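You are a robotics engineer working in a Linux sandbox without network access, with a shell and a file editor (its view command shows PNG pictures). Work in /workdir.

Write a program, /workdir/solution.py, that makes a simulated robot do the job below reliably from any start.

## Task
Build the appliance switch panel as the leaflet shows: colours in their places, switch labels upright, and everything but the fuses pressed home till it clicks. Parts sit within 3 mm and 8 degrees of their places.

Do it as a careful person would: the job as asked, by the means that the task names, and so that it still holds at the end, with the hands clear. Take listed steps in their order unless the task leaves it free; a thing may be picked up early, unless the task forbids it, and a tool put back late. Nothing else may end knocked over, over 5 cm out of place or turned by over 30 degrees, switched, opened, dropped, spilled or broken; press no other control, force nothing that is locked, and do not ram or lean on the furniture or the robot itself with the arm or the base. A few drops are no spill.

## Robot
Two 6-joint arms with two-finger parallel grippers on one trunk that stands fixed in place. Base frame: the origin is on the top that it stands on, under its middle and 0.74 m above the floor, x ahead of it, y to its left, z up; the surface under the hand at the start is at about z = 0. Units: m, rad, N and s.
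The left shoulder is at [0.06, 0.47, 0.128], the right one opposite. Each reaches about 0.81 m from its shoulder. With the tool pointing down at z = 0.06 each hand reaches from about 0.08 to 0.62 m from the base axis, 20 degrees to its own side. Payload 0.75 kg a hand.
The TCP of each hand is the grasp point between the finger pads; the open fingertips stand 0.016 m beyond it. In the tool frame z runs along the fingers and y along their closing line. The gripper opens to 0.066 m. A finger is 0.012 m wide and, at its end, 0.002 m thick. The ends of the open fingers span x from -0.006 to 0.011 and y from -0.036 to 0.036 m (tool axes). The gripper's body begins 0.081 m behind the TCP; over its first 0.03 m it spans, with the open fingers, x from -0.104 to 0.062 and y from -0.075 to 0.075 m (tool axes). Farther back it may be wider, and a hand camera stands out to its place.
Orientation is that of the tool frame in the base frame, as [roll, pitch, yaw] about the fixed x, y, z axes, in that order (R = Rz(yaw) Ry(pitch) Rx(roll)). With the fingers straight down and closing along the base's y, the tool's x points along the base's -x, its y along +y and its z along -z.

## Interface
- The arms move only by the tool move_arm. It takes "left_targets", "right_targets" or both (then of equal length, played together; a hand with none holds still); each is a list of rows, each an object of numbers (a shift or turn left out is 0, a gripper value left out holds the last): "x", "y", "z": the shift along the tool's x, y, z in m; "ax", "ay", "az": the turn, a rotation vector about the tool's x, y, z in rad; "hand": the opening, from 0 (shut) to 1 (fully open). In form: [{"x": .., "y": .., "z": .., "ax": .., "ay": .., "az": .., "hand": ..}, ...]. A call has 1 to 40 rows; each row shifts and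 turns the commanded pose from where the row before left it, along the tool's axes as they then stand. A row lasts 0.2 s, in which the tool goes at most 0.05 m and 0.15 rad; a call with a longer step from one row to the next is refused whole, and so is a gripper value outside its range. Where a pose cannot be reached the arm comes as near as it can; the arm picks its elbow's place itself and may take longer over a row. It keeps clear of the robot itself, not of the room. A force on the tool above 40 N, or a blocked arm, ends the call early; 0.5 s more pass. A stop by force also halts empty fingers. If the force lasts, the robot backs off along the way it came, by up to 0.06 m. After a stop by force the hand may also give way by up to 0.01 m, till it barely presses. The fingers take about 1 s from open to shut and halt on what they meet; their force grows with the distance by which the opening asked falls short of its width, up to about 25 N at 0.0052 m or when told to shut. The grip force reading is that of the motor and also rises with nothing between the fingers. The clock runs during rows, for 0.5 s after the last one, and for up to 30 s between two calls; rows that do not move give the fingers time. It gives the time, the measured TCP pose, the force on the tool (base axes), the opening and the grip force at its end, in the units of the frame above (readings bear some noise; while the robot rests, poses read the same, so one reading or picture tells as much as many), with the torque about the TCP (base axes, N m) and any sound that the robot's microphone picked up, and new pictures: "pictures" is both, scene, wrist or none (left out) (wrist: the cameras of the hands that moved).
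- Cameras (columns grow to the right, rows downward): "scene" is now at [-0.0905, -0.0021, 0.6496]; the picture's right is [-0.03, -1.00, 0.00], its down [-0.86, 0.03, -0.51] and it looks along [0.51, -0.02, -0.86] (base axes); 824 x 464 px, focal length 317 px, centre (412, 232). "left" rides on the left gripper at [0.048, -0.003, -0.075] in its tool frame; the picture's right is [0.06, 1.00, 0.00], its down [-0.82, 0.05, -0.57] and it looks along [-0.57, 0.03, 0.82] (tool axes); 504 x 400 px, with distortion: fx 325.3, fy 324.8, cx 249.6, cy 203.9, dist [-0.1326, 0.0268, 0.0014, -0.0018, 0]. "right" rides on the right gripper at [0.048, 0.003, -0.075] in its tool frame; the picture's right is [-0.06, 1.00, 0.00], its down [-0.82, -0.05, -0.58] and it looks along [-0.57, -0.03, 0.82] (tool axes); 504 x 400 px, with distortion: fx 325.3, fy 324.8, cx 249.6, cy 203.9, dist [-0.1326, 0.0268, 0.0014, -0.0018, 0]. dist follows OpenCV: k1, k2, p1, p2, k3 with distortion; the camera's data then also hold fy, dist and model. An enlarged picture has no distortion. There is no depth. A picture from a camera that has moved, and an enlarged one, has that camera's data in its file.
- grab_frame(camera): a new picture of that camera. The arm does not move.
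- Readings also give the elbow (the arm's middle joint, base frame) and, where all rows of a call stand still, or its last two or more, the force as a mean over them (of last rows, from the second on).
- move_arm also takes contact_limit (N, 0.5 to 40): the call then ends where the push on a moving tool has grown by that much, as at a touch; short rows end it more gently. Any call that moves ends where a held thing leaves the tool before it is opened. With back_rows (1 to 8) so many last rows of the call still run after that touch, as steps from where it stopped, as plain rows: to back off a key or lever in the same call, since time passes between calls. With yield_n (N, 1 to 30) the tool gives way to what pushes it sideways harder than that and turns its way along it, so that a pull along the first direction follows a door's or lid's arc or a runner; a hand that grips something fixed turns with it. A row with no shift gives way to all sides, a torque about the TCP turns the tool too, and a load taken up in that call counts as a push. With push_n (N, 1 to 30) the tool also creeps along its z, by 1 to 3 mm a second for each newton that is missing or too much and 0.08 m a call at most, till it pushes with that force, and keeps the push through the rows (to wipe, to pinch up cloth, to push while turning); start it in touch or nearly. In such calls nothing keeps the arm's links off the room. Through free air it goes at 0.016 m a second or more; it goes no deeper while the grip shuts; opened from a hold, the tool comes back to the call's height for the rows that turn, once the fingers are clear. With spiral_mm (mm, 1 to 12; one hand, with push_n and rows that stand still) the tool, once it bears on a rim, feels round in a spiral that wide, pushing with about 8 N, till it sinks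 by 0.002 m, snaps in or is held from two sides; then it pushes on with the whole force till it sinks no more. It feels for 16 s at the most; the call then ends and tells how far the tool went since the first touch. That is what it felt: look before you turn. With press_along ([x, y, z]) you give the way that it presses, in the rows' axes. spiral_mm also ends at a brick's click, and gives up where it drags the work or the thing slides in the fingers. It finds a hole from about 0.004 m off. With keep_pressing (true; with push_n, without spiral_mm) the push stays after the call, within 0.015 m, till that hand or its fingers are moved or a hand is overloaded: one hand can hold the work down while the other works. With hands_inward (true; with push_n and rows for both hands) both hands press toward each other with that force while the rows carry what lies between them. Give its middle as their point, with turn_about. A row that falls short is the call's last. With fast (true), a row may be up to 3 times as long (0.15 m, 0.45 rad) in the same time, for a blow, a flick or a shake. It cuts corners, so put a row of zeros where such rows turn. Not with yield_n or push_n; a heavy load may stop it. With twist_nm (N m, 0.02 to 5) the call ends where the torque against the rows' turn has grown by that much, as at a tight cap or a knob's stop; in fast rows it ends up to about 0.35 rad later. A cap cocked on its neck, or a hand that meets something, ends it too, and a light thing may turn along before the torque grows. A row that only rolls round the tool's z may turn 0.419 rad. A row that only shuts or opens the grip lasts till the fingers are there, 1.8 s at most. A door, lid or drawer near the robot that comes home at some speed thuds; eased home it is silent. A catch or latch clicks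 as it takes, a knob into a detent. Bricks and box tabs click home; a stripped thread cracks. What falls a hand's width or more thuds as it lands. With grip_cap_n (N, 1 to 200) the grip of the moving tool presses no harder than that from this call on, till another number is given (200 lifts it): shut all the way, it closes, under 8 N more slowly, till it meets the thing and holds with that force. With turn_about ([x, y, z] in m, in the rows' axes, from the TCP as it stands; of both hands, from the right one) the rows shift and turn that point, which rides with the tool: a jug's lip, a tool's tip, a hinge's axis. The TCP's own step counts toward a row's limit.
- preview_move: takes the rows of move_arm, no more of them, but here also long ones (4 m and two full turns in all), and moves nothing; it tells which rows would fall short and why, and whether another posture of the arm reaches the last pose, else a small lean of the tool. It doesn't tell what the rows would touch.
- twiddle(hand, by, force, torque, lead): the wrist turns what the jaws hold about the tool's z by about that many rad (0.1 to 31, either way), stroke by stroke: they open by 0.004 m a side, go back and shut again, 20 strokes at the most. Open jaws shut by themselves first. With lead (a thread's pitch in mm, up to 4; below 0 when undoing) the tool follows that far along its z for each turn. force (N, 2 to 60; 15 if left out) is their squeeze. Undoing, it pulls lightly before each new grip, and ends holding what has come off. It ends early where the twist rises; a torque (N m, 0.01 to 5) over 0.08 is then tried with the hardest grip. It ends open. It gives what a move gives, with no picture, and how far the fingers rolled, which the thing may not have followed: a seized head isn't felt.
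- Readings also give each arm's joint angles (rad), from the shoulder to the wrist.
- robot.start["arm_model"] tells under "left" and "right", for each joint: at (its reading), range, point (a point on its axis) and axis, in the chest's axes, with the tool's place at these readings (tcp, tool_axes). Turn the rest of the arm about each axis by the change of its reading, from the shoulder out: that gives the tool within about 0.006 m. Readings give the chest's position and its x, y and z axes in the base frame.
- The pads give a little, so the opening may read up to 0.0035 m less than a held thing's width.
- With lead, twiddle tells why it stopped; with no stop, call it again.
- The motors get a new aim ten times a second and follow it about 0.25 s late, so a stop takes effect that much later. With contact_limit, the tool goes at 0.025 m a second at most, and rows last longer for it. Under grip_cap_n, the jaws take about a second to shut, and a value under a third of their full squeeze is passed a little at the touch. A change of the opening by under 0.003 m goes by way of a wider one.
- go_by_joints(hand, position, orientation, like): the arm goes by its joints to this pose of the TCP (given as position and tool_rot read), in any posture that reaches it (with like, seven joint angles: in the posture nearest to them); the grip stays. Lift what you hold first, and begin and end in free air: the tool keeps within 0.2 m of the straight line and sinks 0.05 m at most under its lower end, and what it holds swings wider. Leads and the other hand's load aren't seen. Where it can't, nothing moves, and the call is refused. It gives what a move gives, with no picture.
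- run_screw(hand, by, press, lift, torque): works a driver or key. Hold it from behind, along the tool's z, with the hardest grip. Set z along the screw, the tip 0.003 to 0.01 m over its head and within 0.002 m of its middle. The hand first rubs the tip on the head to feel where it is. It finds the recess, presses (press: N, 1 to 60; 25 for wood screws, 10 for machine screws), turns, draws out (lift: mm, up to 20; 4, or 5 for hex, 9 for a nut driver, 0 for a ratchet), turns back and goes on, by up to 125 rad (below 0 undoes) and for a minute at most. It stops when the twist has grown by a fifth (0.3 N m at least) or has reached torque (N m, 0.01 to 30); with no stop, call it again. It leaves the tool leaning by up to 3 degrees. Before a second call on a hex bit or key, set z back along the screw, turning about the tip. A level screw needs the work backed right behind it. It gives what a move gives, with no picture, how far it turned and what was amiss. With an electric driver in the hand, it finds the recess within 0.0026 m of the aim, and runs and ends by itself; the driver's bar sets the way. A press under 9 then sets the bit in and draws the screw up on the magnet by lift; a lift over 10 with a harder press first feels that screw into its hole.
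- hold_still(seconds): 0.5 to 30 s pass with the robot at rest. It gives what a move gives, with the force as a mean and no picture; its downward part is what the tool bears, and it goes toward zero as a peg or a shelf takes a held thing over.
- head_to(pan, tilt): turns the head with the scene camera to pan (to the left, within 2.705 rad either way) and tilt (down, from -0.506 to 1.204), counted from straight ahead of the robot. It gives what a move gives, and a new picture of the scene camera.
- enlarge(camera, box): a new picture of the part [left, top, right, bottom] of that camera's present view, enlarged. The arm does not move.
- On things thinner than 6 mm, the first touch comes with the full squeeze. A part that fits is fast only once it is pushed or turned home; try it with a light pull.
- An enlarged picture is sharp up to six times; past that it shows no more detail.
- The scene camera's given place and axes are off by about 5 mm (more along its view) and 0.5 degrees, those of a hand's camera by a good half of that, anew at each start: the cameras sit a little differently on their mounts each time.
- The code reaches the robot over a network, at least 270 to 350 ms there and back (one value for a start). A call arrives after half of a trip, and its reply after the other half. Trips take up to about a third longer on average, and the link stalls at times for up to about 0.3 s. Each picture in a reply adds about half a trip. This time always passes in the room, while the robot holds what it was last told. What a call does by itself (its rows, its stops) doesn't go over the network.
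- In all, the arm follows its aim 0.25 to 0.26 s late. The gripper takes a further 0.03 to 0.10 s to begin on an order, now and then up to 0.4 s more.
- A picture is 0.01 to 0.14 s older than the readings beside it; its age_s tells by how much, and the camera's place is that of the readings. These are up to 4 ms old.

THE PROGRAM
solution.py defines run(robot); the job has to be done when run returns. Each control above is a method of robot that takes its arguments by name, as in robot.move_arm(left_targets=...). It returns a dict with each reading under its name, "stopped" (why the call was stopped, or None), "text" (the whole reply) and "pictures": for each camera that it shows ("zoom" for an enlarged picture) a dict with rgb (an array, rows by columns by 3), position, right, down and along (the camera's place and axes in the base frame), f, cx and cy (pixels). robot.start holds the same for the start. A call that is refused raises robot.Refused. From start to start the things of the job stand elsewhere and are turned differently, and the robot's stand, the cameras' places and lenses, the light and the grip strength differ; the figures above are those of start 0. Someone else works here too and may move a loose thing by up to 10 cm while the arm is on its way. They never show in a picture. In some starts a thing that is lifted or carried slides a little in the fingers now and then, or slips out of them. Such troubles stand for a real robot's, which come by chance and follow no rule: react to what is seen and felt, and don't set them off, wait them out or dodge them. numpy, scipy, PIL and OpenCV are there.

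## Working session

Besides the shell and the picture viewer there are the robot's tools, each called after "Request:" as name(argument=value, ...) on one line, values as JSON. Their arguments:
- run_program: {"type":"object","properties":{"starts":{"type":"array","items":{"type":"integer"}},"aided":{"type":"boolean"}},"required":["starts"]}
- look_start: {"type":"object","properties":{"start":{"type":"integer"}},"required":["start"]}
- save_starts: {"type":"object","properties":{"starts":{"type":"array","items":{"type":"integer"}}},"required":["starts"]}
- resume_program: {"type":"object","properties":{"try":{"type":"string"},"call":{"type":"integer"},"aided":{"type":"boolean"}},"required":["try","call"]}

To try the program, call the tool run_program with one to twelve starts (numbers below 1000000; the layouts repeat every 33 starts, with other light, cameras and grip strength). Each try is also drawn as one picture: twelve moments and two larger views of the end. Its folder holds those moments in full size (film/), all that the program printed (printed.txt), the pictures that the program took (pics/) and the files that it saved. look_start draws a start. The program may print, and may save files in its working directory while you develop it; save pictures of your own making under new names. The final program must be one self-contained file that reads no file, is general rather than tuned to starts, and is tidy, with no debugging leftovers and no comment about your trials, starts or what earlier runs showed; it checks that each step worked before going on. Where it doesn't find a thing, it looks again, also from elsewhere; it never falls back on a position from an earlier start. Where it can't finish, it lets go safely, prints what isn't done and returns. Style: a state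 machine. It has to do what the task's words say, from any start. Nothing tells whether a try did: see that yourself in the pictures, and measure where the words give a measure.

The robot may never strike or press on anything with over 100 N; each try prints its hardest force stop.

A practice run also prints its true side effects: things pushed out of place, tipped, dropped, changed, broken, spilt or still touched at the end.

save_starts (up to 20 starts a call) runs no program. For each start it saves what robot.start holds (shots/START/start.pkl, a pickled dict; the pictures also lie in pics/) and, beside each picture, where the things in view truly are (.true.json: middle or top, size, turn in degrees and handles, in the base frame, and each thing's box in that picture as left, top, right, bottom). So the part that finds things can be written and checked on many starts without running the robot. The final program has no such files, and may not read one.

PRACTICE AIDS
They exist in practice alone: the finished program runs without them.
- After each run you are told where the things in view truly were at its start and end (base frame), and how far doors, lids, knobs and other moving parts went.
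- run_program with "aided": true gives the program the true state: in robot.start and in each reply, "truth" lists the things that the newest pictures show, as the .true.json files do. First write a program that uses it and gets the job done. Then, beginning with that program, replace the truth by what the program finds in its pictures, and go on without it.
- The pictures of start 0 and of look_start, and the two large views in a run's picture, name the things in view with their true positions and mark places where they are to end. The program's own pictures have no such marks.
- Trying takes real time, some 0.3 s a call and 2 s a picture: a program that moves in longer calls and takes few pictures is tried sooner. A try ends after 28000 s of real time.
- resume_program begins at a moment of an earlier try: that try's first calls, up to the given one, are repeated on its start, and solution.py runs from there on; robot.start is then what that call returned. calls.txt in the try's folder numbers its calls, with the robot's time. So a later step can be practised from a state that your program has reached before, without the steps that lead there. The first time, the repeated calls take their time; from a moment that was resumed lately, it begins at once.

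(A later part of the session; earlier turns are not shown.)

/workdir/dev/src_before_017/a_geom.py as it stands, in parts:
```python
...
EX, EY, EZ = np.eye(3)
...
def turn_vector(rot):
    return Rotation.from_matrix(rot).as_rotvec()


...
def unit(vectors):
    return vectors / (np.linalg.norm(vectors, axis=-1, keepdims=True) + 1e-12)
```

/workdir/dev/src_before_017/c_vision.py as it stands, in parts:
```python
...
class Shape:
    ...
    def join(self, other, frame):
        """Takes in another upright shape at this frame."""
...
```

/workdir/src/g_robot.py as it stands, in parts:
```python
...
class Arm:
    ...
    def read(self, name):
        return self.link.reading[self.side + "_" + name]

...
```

```bash
cd /workdir
cat > /tmp/p1.py <<'EOF'
exec(open('/workdir/dev/vt.py').read())
L=pickle.load(open('/workdir/runs/023_start35/log.pkl','rb')); sh=np.array([.06,.47,.128])
for a,b in ((6,21),(44,59)):
    out=[]; R0=None
    for c in L:
        if a<=c['n']<=b:
            R=Rotation.from_euler('xyz',c['left_tool_rot']).as_matrix(); r=unit((np.array(c['left_position'])-sh)*(1,1,0)); R0=R if R0 is None else R0
            v=turn_vector(R@R0.T); out.append('%.0f'%(v@np.cross(EZ,r)*1e3))
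    print(' '.join(out))
EOF
python3 /tmp/p1.py; sed -n 1,40p dev/vt.py | cut -c1-200; grep -n "^def refine" -A32 src/c_vision.py | head -60
```

```text
0 12 22 22 22 22 22 20 20 20 20 20 29 29 31 29
0 17 17 28 28 28 28 28 28 28 26 26 29 33 33 33
import json,glob,pickle,sys
from PIL import Image
for f in sorted(glob.glob('/workdir/src/*.py')): exec(open(f).read())
def loadpic(run,n):
    d=glob.glob(f'/workdir/runs/{run}*')[0]
    f=glob.glob(f'{d}/pics/{n:03d}_*.png')[0]
    p=json.load(open(f[:-4]+'.json')); p['rgb']=np.array(Image.open(f).convert('RGB')); return p
def camframe(p):
    R=np.column_stack([p['right'],p['down'],p['along']]); u,_,vt=np.linalg.svd(R); return pose(p['position'],u@vt)
def loadview(run,n):
    p=loadpic(run,n); return View(p,camframe(p))
def overlay(view,items,k=2,crop=False,text=''):
    im=cv2.resize(view.rgb,None,fx=k,fy=k,interpolation=cv2.INTER_CUBIC)
    im=(255*(im/255.)**0.75).astype(np.uint8); allp=[]
    for it in items:
        shape,frame=it[:2]; bl=it[2] if len(it)>2 else ()
        t=Trace(view,shape,frame,bl)
        if not len(t.rows): continue
        off,cl=t.measure(1.5); allp.append(t.pixels)
        for p,o,c in zip(t.pixels,off,cl):
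            q=(p+.5)*k-.5
            cv2.circle(im,tuple(np.round(q*16).astype(int)),12,(0,255,255) if c>.4 and abs(o)<1 else (255,0,255),-1,cv2.LINE_AA,4)
    if crop and allp:
        P=np.vstack(allp)*k; a=np.maximum(P.min(0)-25,0).astype(int); b=(P.max(0)+25).astype(int); im=im[a[1]:b[1],a[0]:b[0]].copy()
    cv2.putText(im,text,(3,14),0,.45,(255,255,0),1,cv2.LINE_AA)
    return im
def sheet(ims,out='/workdir/dev/m.png',W=1800):
    x=y=h=0; pos=[]
    for im in ims:
        if x+im.shape[1]>W: x=0;y+=h;h=0
        pos.append((x,y)); x+=im.shape[1]; h=max(h,im.shape[0])
    S=np.zeros((y+h,max(p[0]+i.shape[1] for p,i in zip(pos,ims)),3),np.uint8)
    for (x,y),im in zip(pos,ims): S[y:y+im.shape[0],x:x+im.shape[1]]=im
    Image.fromarray(S).save(out)
def fitdims(mk,D,keys,views,frames,trust=None,reaches=(4,3,2,2,1.5,1.5,1.5),sig=2.0,blockers=None):
    D=dict(D); D0=dict(D); frames=list(frames); nk=len(keys)
    trust=belief(.02,10*DEG) if trust is None else trust
    for reach in reaches:
        s=mk(D); ss=[mk({**D,k:D[k]+1e-4}) for k in keys]
        n=nk+6*len(views); H=np.zeros((n,n)); g=np.zeros(n); rs=[]
308:def refine(views, shape, frame, trust, guess=None, blockers=(), reaches=(5, 3, 2, 1.5)):
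309-    """Moves the frame till the shape's edges lie on those of the views; trust ties it to the guess."""
310-    guess = frame if guess is None else guess
311-    fit = Fit(frame)
312-    for reach in reaches:
313-        traces = [t for t in (Trace(v, shape, frame, blockers) for v in views) if len(t.rows)]
314-        if not traces:
315-            return Fit(frame)
316-        for _ in range(3):
317-            slopes = np.vstack([t.slopes(frame[:3, 3]) for t in traces])
318-            offset, clear = np.hstack([t.measure(reach) for t in traces])
319-            weight = np.hstack([t.weight for t in traces])
320-            step, pull = np.zeros(6), trust @ gap(frame, guess)
321-            for _ in range(4):
322-                miss = offset - slopes @ step
323-                scale = 0.3 * reach
324-                vote = weight * clear / (1 + (miss / scale) ** 2) ** 1.5 / (3 * scale) ** 2
325-                told = (slopes.T * vote) @ slopes
326-                step = np.linalg.solve(told + trust, (slopes.T * vote) @ offset + pull)
327-            frame = nudged(frame, step)
328-            for trace in traces:
329-                trace.place(frame)
330-        hit = np.minimum(1.5 * clear, 1) * np.exp(-(miss / 1.2) ** 2)
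331-        fit = Fit(frame, float(hit @ weight / weight.sum()), len(weight), told)
332-    return fit
333-
334-
335-def slide(view, shape, frame, blockers, reach):
336-    """The best score of the shape's edges when slid up to reach pixels, and the frame swung there."""
337-    trace = Trace(view, shape, frame, blockers)
338-    if len(trace.rows) < 12:
339-        return 0.0, frame
340-    pick = np.linspace(0, len(trace.rows) - 1, min(len(trace.rows), 260)).astype(int)
```

```bash
cd /workdir; wc -l src/*.py dev/lab.py dev/x1[0-4].py
```

```text
    80 src/a_geom.py
    45 src/b_kin.py
   369 src/c_vision.py
   158 src/d_parts.py
    93 src/e_kinds.py
   165 src/f_finder.py
   319 src/g_robot.py
   247 src/h_station.py
   175 src/i_plan.py
   485 src/j_job.py
   181 dev/lab.py
    11 dev/x10.py
     9 dev/x11.py
    11 dev/x12.py
     9 dev/x13.py
     8 dev/x14.py
  2365 total
```

```bash
cd /workdir; cat src/j_job.py | head -520
```

```text
# ---------------------------------------------------------------- the job

MOST_TRIES = 12
MOST_ENTRIES = 4
MOST_PRESSES = 3
CAP_RATE = 1.0
SHAKE = (4, 8, 10, 10, 3, -4, -8, -10, -10, -4, 0, 0)
SHAKE_LIFT = False


def slot_miss(kind, slot, frame):
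    """How far a part's worst corner lies beside its place in the slot, and how far above it its ends lie."""
    local = inverse(slot) @ frame
    ends = np.outer((-0.45, 0.45), (EY if kind.long else EX) * kind.size) * bool(kind.period)
    off = carry(local, ends) - ends
    return np.linalg.norm(off[:, :2], axis=1).max(), off[:, 2].max()


def press_frame(spot, rot):
    """The tool frame, turned by rot, at which the lowest corners of the fingertips lie round the spot."""
    return pose(spot - rot @ (TIP - EX * np.clip(rot[2, 0] * 30, -5, 5) * MM), rot)


def gripped(tool, frame, grip):
    """A part's frame in the tool's once the fingers have shut on it and squared it up between them."""
    held, planned = inverse(tool) @ frame, inverse(grip.tool)
    miss = gap(planned, held)
    return nudged(planned, miss * (1, 0, 1, 0, 1, 0))


class Job:
    """The state machine: each state is a method that returns the next state."""

    def __init__(self, robot):
        self.station = Station(robot)
        self.link, self.planner = self.station.link, Planner(self.station)
        self.stages, self.built, self.tries = leaflet_stages(), [], Counter()
        self.searched = 0
        self.move = self.held = self.panel = self.slot = None
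        self.entries = self.presses = self.snaps = self.doubts = 0
        self.remedies, self.sure = None, False

    def run(self):
        state = self.calibrate
        while state:
            state = state()

    def pending(self):
        return [step for stage in self.stages for step in stage if step not in self.built]

    def wanted(self):
        return Counter((step.kind, step.colour) for step in self.pending())

    def missing(self):
        return self.wanted() - Counter((part.kind, part.colour) for part in self.station.parts)

    def home(self):
        return self.panel @ self.slot

    def snapped(self):
        """Whether a catch has taken since the part in hand came to its slot."""
        return self.link.heard["snap"] > self.snaps

    def unclicked(self):
        """How many of the catches built so far don't hold."""
        return sum(step.kind is not FUSE for step in self.built) - self.link.catches() - self.doubts

    # finding out what to do

    def calibrate(self):
        station = self.station
        for arm in station.arms:
            station.park(arm)
        if not any(station.find_housing(tilt) for tilt in (1.05, 0.95, 1.15)):
            print("The housing is nowhere to be seen.")
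            return self.finish
        station.find_fixtures()
        for arm in station.arms:
            if not (station.calibrate(arm) or station.calibrate(arm)):
                print("The %s hand's camera shows too little to work by." % arm.side)
                return self.finish
        station.find_fixtures()
        return self.survey

    def survey(self):
        if not self.pending():
            return self.finish
        self.station.survey(self.wanted())
        return self.search if self.missing() and not self.searched else self.plan

    def search(self):
        """Looks with the hands' cameras where the scene camera can't see, and failing that everywhere."""
        station = self.station
        x, y, _ = station.housing()[:3, 3]
        spots = [(x + 0.11, y + 0.05), (x + 0.11, y - 0.05)]
        if self.searched:
            spots += list(product(np.arange(0.08, 0.7, 0.14), np.arange(-0.6, 0.55, 0.16)))
        self.searched += 1
        for spot in np.column_stack([spots, np.zeros(len(spots))]):
            way = self.planner.lookout(spot) if self.missing() else None
            if way:
                view = station.travel(*way, hand=OPEN, still=1, picture=True)
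                station.hand_survey(way[0], view, spot, self.wanted())
        return self.plan

    def plan(self):
        stage = next(steps for steps in ([step for step in stage if step not in self.built] for stage in self.stages) if steps)
        for step in sorted((step for step in stage if self.tries[step] < MOST_TRIES), key=lambda step: self.tries[step]):
            parts = [part for part in self.station.parts if part.kind is step.kind and part.colour in (step.colour, None)]
            moves = [move for move in (self.planner.plan(part, step) for part in parts) if move]
            if moves:
                self.tries[step] += 1
                self.move = min(moves, key=lambda move: move.cost + 5 * (move.part.colour is None))
                return self.approach
        return self.search if self.searched < 3 else self.finish

    # taking a part

    def approach(self):
        """Hovers over the part, twice, and sees where it really stands."""
        station, move = self.station, self.move
        arm, part = move.arm, move.part
        top = carry(move.frame, part.kind.corners)[:, 2].max()
        over = top - carry(move.frame @ move.grip.tool, TIP)[2]
        if not arm.can_follow(station.route(arm, move.frame @ move.grip.tool)):
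            self.planner.refuse(arm, move.frame @ move.grip.tool)
            return self.plan
        for rise, reach in ((over + 30 * MM, 18 * MM), (over + 7 * MM, 4 * MM)):
            tool = move.frame @ move.grip.tool
            goal, options = raised(arm, tool, tool[2, 3] + rise), dict(hand=move.opening, still=1, picture=True)
            view = station.travel(arm, goal, **options) if reach > 5 * MM else arm.go(goal, 0.015, **options)
            others = [(other.kind.shape, other.frame) for other in station.parts if other is not part]
            seen = station.finder(view, [arm.jaws(), *others]).fit(
                part.kind, part.colour, [move.frame], reach, 3 * MM, 0.7 * DEG)
            if seen.score < GOOD - 0.1 or arm.short:
                self.planner.refuse(arm, tool, 2.0)
                if reach > 5 * MM:
                    station.parts.remove(part)
                return self.withdraw
            moved, move.frame = norm(seen.middle() - carry(move.frame, part.kind.centre)), seen.frame
            if moved > 8 * MM or seen.colour not in (part.colour, None):
                part.frame, part.colour = seen.frame, seen.colour
                return self.plan
        return self.grasp

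    def grasp(self):
        move = self.move
        arm, tool = move.arm, move.frame @ move.grip.tool
        arm.go(shifted(tool, EZ * 0.5 * MM), 0.008, free=False)
        for count in range(5):
            miss = carry(tool, TIP) - arm.tip()
            worst = max(norm(miss[:2]), abs(miss[2]))
            if worst < (1.4 + 0.4 * count) * MM or worst > 7 * MM or arm.short or count == 4:
                break
            arm.creep(arm.tip(), miss * (1, 1, abs(miss[2]) > 1.4 * MM), free=False)
        if worst > 3.2 * MM or arm.short:
            self.planner.refuse(arm, tool, 3.0)
            return self.withdraw
        arm.settle()
        held = gripped(arm.tool(), move.frame, move.grip)
        arm.send([], hand=0, still=1)
        if not -3.5 * MM < arm.opening() - move.grip.width < 2 * MM:
            self.planner.refuse(arm, tool, 1.0)
            return self.withdraw
        self.held, self.entries = held, 0
        view = arm.go(raised(arm, arm.tool(), tool[2, 3] + 25 * MM), 0.01, still=1, picture=True)
        if not self.see_held(view, fresh=True):
            return self.withdraw
        return self.bring if move.step else self.set_down

    def see_held(self, view, fresh=False):
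        """Tells whether the part is still in the fingers; its pose there changes only where the view clearly asks for it."""
        arm, shape = self.move.arm, self.move.part.kind.shape
        if arm.opening() < 4 * MM:
            return False
        tool = arm.tool()
        guess, axes = tool @ self.held, tool[:3, :3]
        blockers = [(*arm.jaws(), 0.8 * MM), (self.station.panel, self.station.housing(), -0.5 * MM)]
        firm = (np.array([0.8, 0.8, 0.8]) * MM, np.array([0.7, 1.0, 1.0]) * DEG) if fresh else (0.2 * MM, 0.2 * DEG)
        best = refine([view], shape, guess, belief(*firm, axes), None, blockers, (5, 3, 2, 1.5) if fresh else (2, 1.5))
        if fresh and best.share > 0.5:
            self.held = inverse(tool) @ best.frame
        pivots = [tool @ pose(TIP * 0.8, turn(EY * angle * DEG)) @ pose(-TIP * 0.8) @ self.held for angle in range(-30, 31, 5)]
        for enough, play, swing, reach, starts, depths in ((0.9, 2, 3, 10, None, (0,)),
                                                           (0.7, 8, 20, 40, pivots, (-4 * MM, 0, 4 * MM, 8 * MM))):
            if best.share < enough:
                trust = belief(np.array([play, 1, play]) * MM, np.array([1, swing, 1.5]) * DEG, axes)
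                fit = search([view], shape, guess, trust, reach, blockers, depths=depths, starts=starts, keep=len(depths))
                if fit.share > max(best.share + 0.1, 0.55):
                    best, self.held = fit, inverse(tool) @ fit.frame
        self.sure = best.share > 0.5
        return True

    def withdraw(self):
        """Opens the hand where it is and takes it straight up."""
        arm = self.move.arm
        if arm.opening() < self.move.grip.width + 5 * MM:
            arm.send([], hand=min(self.move.grip.width + 8 * MM, OPEN), still=1)
        arm.go(raised(arm, arm.tool(), arm.tool()[2, 3] + 40 * MM), 0.012, free=False)
        self.searched = 0
        return self.audit

    def put_aside(self):
        """Gives up this grip: finds a spot on the bench from which to take the part anew."""
        move = self.move
        self.planner.refuse(move.arm, move.goal @ move.grip.tool, 2.0)
        move.goal, move.step = self.planner.aside(move, self.held), None
        if move.goal is None:
            move.goal = move.frame
        return self.set_down

    def set_down(self):
        """Stands the part on the bench, for another grip or the other hand."""
        station, move = self.station, self.move
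        arm, kind = move.arm, move.part.kind
        for count, rise in enumerate((25 * MM, 10 * MM)):
            tool = shifted(move.goal, EZ * rise) @ inverse(self.held)
            if not self.can_take(tool):
                tool = pose(shifted(move.goal, EZ * rise)[:3, 3] - (move.goal @ move.grip.tool)[:3, :3] @ self.held[:3, 3],
                            (move.goal @ move.grip.tool)[:3, :3])
            options = dict(still=1, picture=True)
            view = arm.go(tool, 0.008, **options) if count else station.travel(arm, tool, 0.03, **options)
            if not self.see_held(view):
                return self.withdraw
        for _ in range(8):
            points = carry(arm.tool() @ self.held, kind.corners)
            height = points[:, 2].min() - carry(move.goal, kind.corners)[:, 2].min()
            before = arm.tip()[2]
            arm.creep(arm.tip(), -EZ * np.clip(height + 2.5 * MM, 2.5 * MM, 6 * MM), free=False)
            if arm.short or height < 2 * MM and before - arm.tip()[2] < 0.7 * MM:
                break
        move.part.frame = shifted(move.goal, ((arm.tool() @ self.held)[:3, 3] - move.goal[:3, 3]) * (1, 1, 0))
        return self.withdraw

    def can_take(self, tool):
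        """Whether the arm can hold the part at this tool frame without touching anything."""
        arm = self.move.arm
        fingers, body = hand_room(tool, arm.opening(), self.station.obstacles(self.move.part))
        return joints_for(arm, tool) is not None and fingers[0] > 0 and body[0] > 4 * MM

    # putting it in

    def see_slot(self, view, frame):
        """Sees the panel past the part, which is at this frame."""
        panel = self.station.see_panel(self.move.arm, view, [(self.move.part.kind.shape, frame)])
        self.panel = self.station.housing() if panel is None else panel

    def measure(self, view):
        """Sees the held part and the panel; tells whether the part is still in the fingers."""
        if not self.see_held(view):
            return False
        self.see_slot(view, self.move.arm.tool() @ self.held)
        return True

    def over_slot(self, rise):
        """The tool frame that holds the part this far above home."""
        return shifted(self.home(), EZ * rise) @ inverse(self.held)

    def offset(self):
        """The step from home to where the readings put the held part."""
        return gap(self.home(), self.move.arm.tool() @ self.held)

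    def bring(self):
        station, move = self.station, self.move
        self.panel = station.housing()
        self.slot = inverse(self.panel) @ shifted(move.goal, -EZ * OVER_HOME)
        for _ in range(2):
            if not self.can_take(self.over_slot(move.part.kind.loose)):
                break
            view = station.travel(move.arm, self.over_slot(move.part.kind.entry + 22 * MM), 0.03, still=1, picture=True)
            if not self.measure(view):
                return self.withdraw
            if self.sure and norm(self.offset()[:2]) < 25 * MM:
                return self.align
        return self.put_aside

    def align(self):
        """Holds the part square over its slot, till a look shows that it has stayed put in the fingers."""
        arm, kind = self.move.arm, self.move.part.kind
        arm.rebase()
        for rise in (10, 8, 7):
            if not self.sure or not self.can_take(self.over_slot(kind.loose)):
                break
            if not self.measure(arm.go(self.over_slot(kind.entry + rise * MM), 0.006, still=1, picture=True)):
                return self.withdraw
            off = self.offset()
            if norm(off[:2]) < 4 * MM and norm(off[3:5]) < 1.3 * DEG and self.sure and not arm.short:
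                self.snaps = self.link.heard["snap"]
                return self.insert
        return self.put_aside

    def insert(self):
        """Lowers the part in short steps with a light push; where it hangs, it is rubbed round the rim."""
        arm, kind = self.move.arm, self.move.part.kind
        stalls = 0
        for _ in range(24):
            off, point = self.offset(), (arm.tool() @ self.held)[:3, 3]
            inside = off[2] < kind.mouth - 3 * MM
            if off[2] < kind.loose or stalls > (1 if inside else 5) or arm.short or self.snapped():
                break
            drop = max(4 * MM, (2.5 + 0.5 * stalls) * arm.give(point))
            drop = min(drop, off[2] - kind.loose + (2.5 + 0.7 * stalls) * MM)
            back = -off * (not inside)
            arm.creep(point, np.r_[back[:2], -drop], back[5] * (kind.period > 0), (0.5 + 0.5 * stalls) * MM * (stalls > 0),
                      free=off[2] - drop > kind.entry + 3 * MM, still=1)
            stalls = stalls + 1 if off[2] - self.offset()[2] < 1.2 * MM else 0
        if not self.measure(arm.send([], still=1, picture=True)):
            return self.inspect
        beside, above = slot_miss(kind, self.home(), arm.tool() @ self.held)
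        if beside < 3 * MM and above < kind.mouth - 1.5 * MM or self.snapped():
            return self.release
        self.entries += 1
        arm.creep(arm.tip(), EZ * (kind.entry + 14 * MM - self.offset()[2]), free=False)
        return self.align if self.entries < MOST_ENTRIES else self.put_aside

    def release(self):
        """Lets go of the part in its fit, and brings the fingertips over its ledge."""
        arm, kind = self.move.arm, self.move.part.kind
        (height, opening), self.presses = kind.ledges[0], 0
        if opening * MM > self.move.grip.width:
            arm.send([], hand=opening * MM, still=1)
            return self.press
        arm.send([], hand=self.move.grip.width + 6 * MM, still=1)
        if kind is FUSE:
            return self.inspect
        tool = arm.tool()
        ledge = press_frame(carry(self.home(), EZ * height * MM), tool[:3, :3])
        arm.go(shifted(tool, EZ * (ledge[2, 3] + 13 * MM - tool[2, 3])), 0.006, free=False)
        arm.go(shifted(ledge, EZ * 11 * MM), 0.01, hand=opening * MM, still=4)
        return self.press

    def come_over(self, spot, opening):
        """Brings the fingertips from above to just over a ledge of the part in its slot."""
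        arm, kind = self.move.arm, self.move.step.kind
        ledge, top = press_frame(spot, arm.tool()[:3, :3]), carry(self.home(), EZ * kind.size[2])[2]
        straddles = kind in (SWITCH, BARREL)
        arm.go(shifted(ledge, EZ * (top + 12 * MM - spot[2])), 0.01, hand=opening + 6 * MM * straddles, still=4)
        if straddles:
            arm.go(shifted(ledge, EZ * min(7 * MM, top - spot[2] - 1 * MM)), 0.006, free=False)
            arm.send([], hand=opening, still=1)

    def push_home(self, spot, owed, most):
        """Bears down on the spot, ever harder, till so many more catches hold or the push is most newtons.

        A catch takes only under a moderate push on its own part, and a hard push at the end of a row frees the yoke."""
        arm, kind, link = self.move.arm, self.move.step.kind, self.link
        catches, pops = link.catches() + owed, link.heard["pop"]
        rate, push, rubs = CAP_RATE if kind is CAP else 2.0, 0.0, 0
        arm.go(shifted(press_frame(spot, arm.tool()[:3, :3]), EZ * 3 * MM), 0.003, free=False, still=1)
        for _ in range(30):
            tip = arm.tip()
            height = tip[2] - spot[2]
            if link.catches() >= catches or link.heard["pop"] > pops or arm.short or push >= most or height < -3 * MM:
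                break
            if height > 3.5 * MM and (push > 4.5 or height > 6 * MM) and rubs < 4:
                rubs += 1
                arm.creep(tip, -EZ * 1 * MM, 0.0, (0.5 + 0.5 * rubs) * MM, free=False, still=1)
            else:
                arm.send([arm.wound(-rate * EZ)], still=1)
                push += rate
            push = max(push - (tip[2] - arm.tip()[2]) / arm.give(tip), 0)
        if not arm.short:
            arm.send([arm.wound(push * EZ)])
        arm.creep(arm.tip(), EZ * 5 * MM, free=False)
        if kind in (SWITCH, BARREL):
            arm.send([], hand=arm.opening() + 4 * MM)

    def press(self):
        kind = self.move.step.kind
        spot = carry(self.home(), EZ * kind.ledges[0][0] * MM)
        most = 2 if kind is FUSE else (16 if kind is CAP else 11) + 5 * self.presses
        self.push_home(spot, 0 if self.snapped() else 1, most)
        self.presses += 1
        return self.inspect

    def clear_off(self):
        """Takes the hand up from the part in its slot and opens it; gives the view from there."""
        arm = self.move.arm
        top = carry(self.home(), EZ * self.move.step.kind.size[2])[2]
        arm.go(raised(arm, arm.tool(), arm.tool()[2, 3] + max(top + 14 * MM - arm.tip()[2], 10 * MM)), 0.008, free=False)
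        arm.rebase()
        return arm.send([], hand=OPEN, picture=True)

    def inspect(self):
        """Looks whether the part is home."""
        station, arm, step = self.station, self.move.arm, self.move.step
        kind, view = step.kind, self.clear_off()
        self.see_slot(view, self.home())
        home = self.home()
        blockers = [(*arm.jaws(), 0.8 * MM), (station.panel, self.panel, -0.5 * MM)]
        fit = search([view], kind.shape, home, belief((1 * MM, 1 * MM, 4 * MM), 2 * DEG), 10, blockers)
        beside, above = slot_miss(kind, home, fit.frame)
        there = fit.share > 0.5 and beside < 2.5 * MM and above < 2.5 * MM
        spent = self.presses >= MOST_PRESSES
        if there and (kind is FUSE or self.snapped() or spent) or self.snapped() and spent:
            self.built.append(step)
            station.parts.remove(self.move.part)
            station.panel = panel_shape(self.built)
            return self.audit
        if not spent and (fit.share > 0.5 or self.snapped()):
            height, opening = kind.ledges[0]
            self.come_over(carry(home, EZ * height * MM), opening * MM)
            return self.press
        return self.withdraw

    # making good what has come loose

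    def covered(self, step):
        return any(other.kind in COVERS and other.x == step.x for other in self.built)

    def suspects(self, last):
        """What to try, in order, for a catch that let go during this step: a part, and whether to shake it first.

        A hidden catch is reached by shaking the part above it loose and pressing on that."""
        def hidden(step):
            capped = any(other.kind is CAP and (other.x, other.y) == (step.x, step.y) for other in self.built)
            return step.kind is FUSE or step.kind is BARREL and capped or step.kind in YOKES and self.covered(step)

        near = sorted((step for step in self.built if not hidden(step)),
                      key=lambda step: (step.x != last.x, step.kind not in YOKES, abs(step.y - last.y)))
        row, rest = [step for step in near if step.x == last.x], [step for step in near if step.x != last.x]
        first = [(step, step.kind is CAP) for step in row[:1]] * 2
        first[1:1] = [(step, False) for step in row[1:] if step.kind is not CAP]
        first += [(step, True) for step in row if step.kind in COVERS]
        return first * 2 + [(step, False) for step in rest] + [
            (step, True) for step in row[1:] + rest if step.kind in (CAP, *COVERS)] + first

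    def audit(self):
        """Every pop must have been made good by a snap; else the parts that may be loose are gone over."""
        if self.unclicked() > 0 and self.remedies is None:
            self.remedies = self.suspects(self.move.step or self.built[-1])
        while self.unclicked() > 0 and self.remedies:
            step, shake = self.remedies.pop(0)
            move = self.planner.revisit(step, self.built)
            if move:
                self.move, self.panel = move, self.station.housing()
                self.slot = inverse(self.panel) @ shifted(move.goal, -EZ * OVER_HOME)
                tool = move.goal @ move.grip.tool
                view = self.station.travel(move.arm, shifted(tool, EZ * (self.panel[2, 3] + 68 * MM - tool[2, 3])), 0.03,
                                           hand=move.opening, still=1, picture=True)
                self.see_slot(view, self.home())
                return self.shake if shake else self.mend
        self.doubts += self.unclicked()
        self.remedies = None
        return self.survey

    def shake(self):
        """Grips a part of the panel and pushes it to and fro, which frees its catch and those under it."""
        arm, move = self.move.arm, self.move
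        tool = shifted(self.home(), EZ * 2.5 * MM) @ move.grip.tool
        arm.go(tool, 0.006, free=False)
        arm.settle()
        arm.send([], hand=0, still=1)
        across, rest = unit(tool[:3, 1] * (1, 1, 0)), arm.aim
        arm.send([arm.wound(across * force) for force in SHAKE])
        if move.step.kind in COVERS or SHAKE_LIFT:
            arm.creep(arm.tip(), EZ * 3 * MM, free=False, still=1)
        arm.send([], hand=move.opening, still=1)
        arm.go(shifted(arm.tool(), EZ * (self.panel[2, 3] + 54 * MM - arm.tip()[2])), 0.008, free=False)
        return self.mend

    def mend(self):
        """Presses a part of the panel home again."""
        arm, step = self.move.arm, self.move.step
        height, opening = step.kind.ledges[-1 if self.covered(step) else 0]
        end = math.copysign(66 * MM, arm.shoulder[1]) * (step.kind in YOKES)
        spot = carry(self.home(), EZ * height * MM) + end * self.panel[:3, 1]
        self.come_over(spot, opening * MM)
        self.push_home(spot, self.unclicked(), 15 if step.kind is CAP else 8 if abs(step.y) > 30 else 11)
        self.clear_off()
        return self.audit

    def finish(self):
        for arm in self.station.arms:
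            self.station.park(arm)
        for step in self.pending():
            print("Not done: the %s." % step)
        if self.doubts > 0:
            print("Not done: %d of the catches didn't click home." % self.doubts)
        elif not self.pending():
            print("The panel is built.")


def run(robot):
    Job(robot).run()
```

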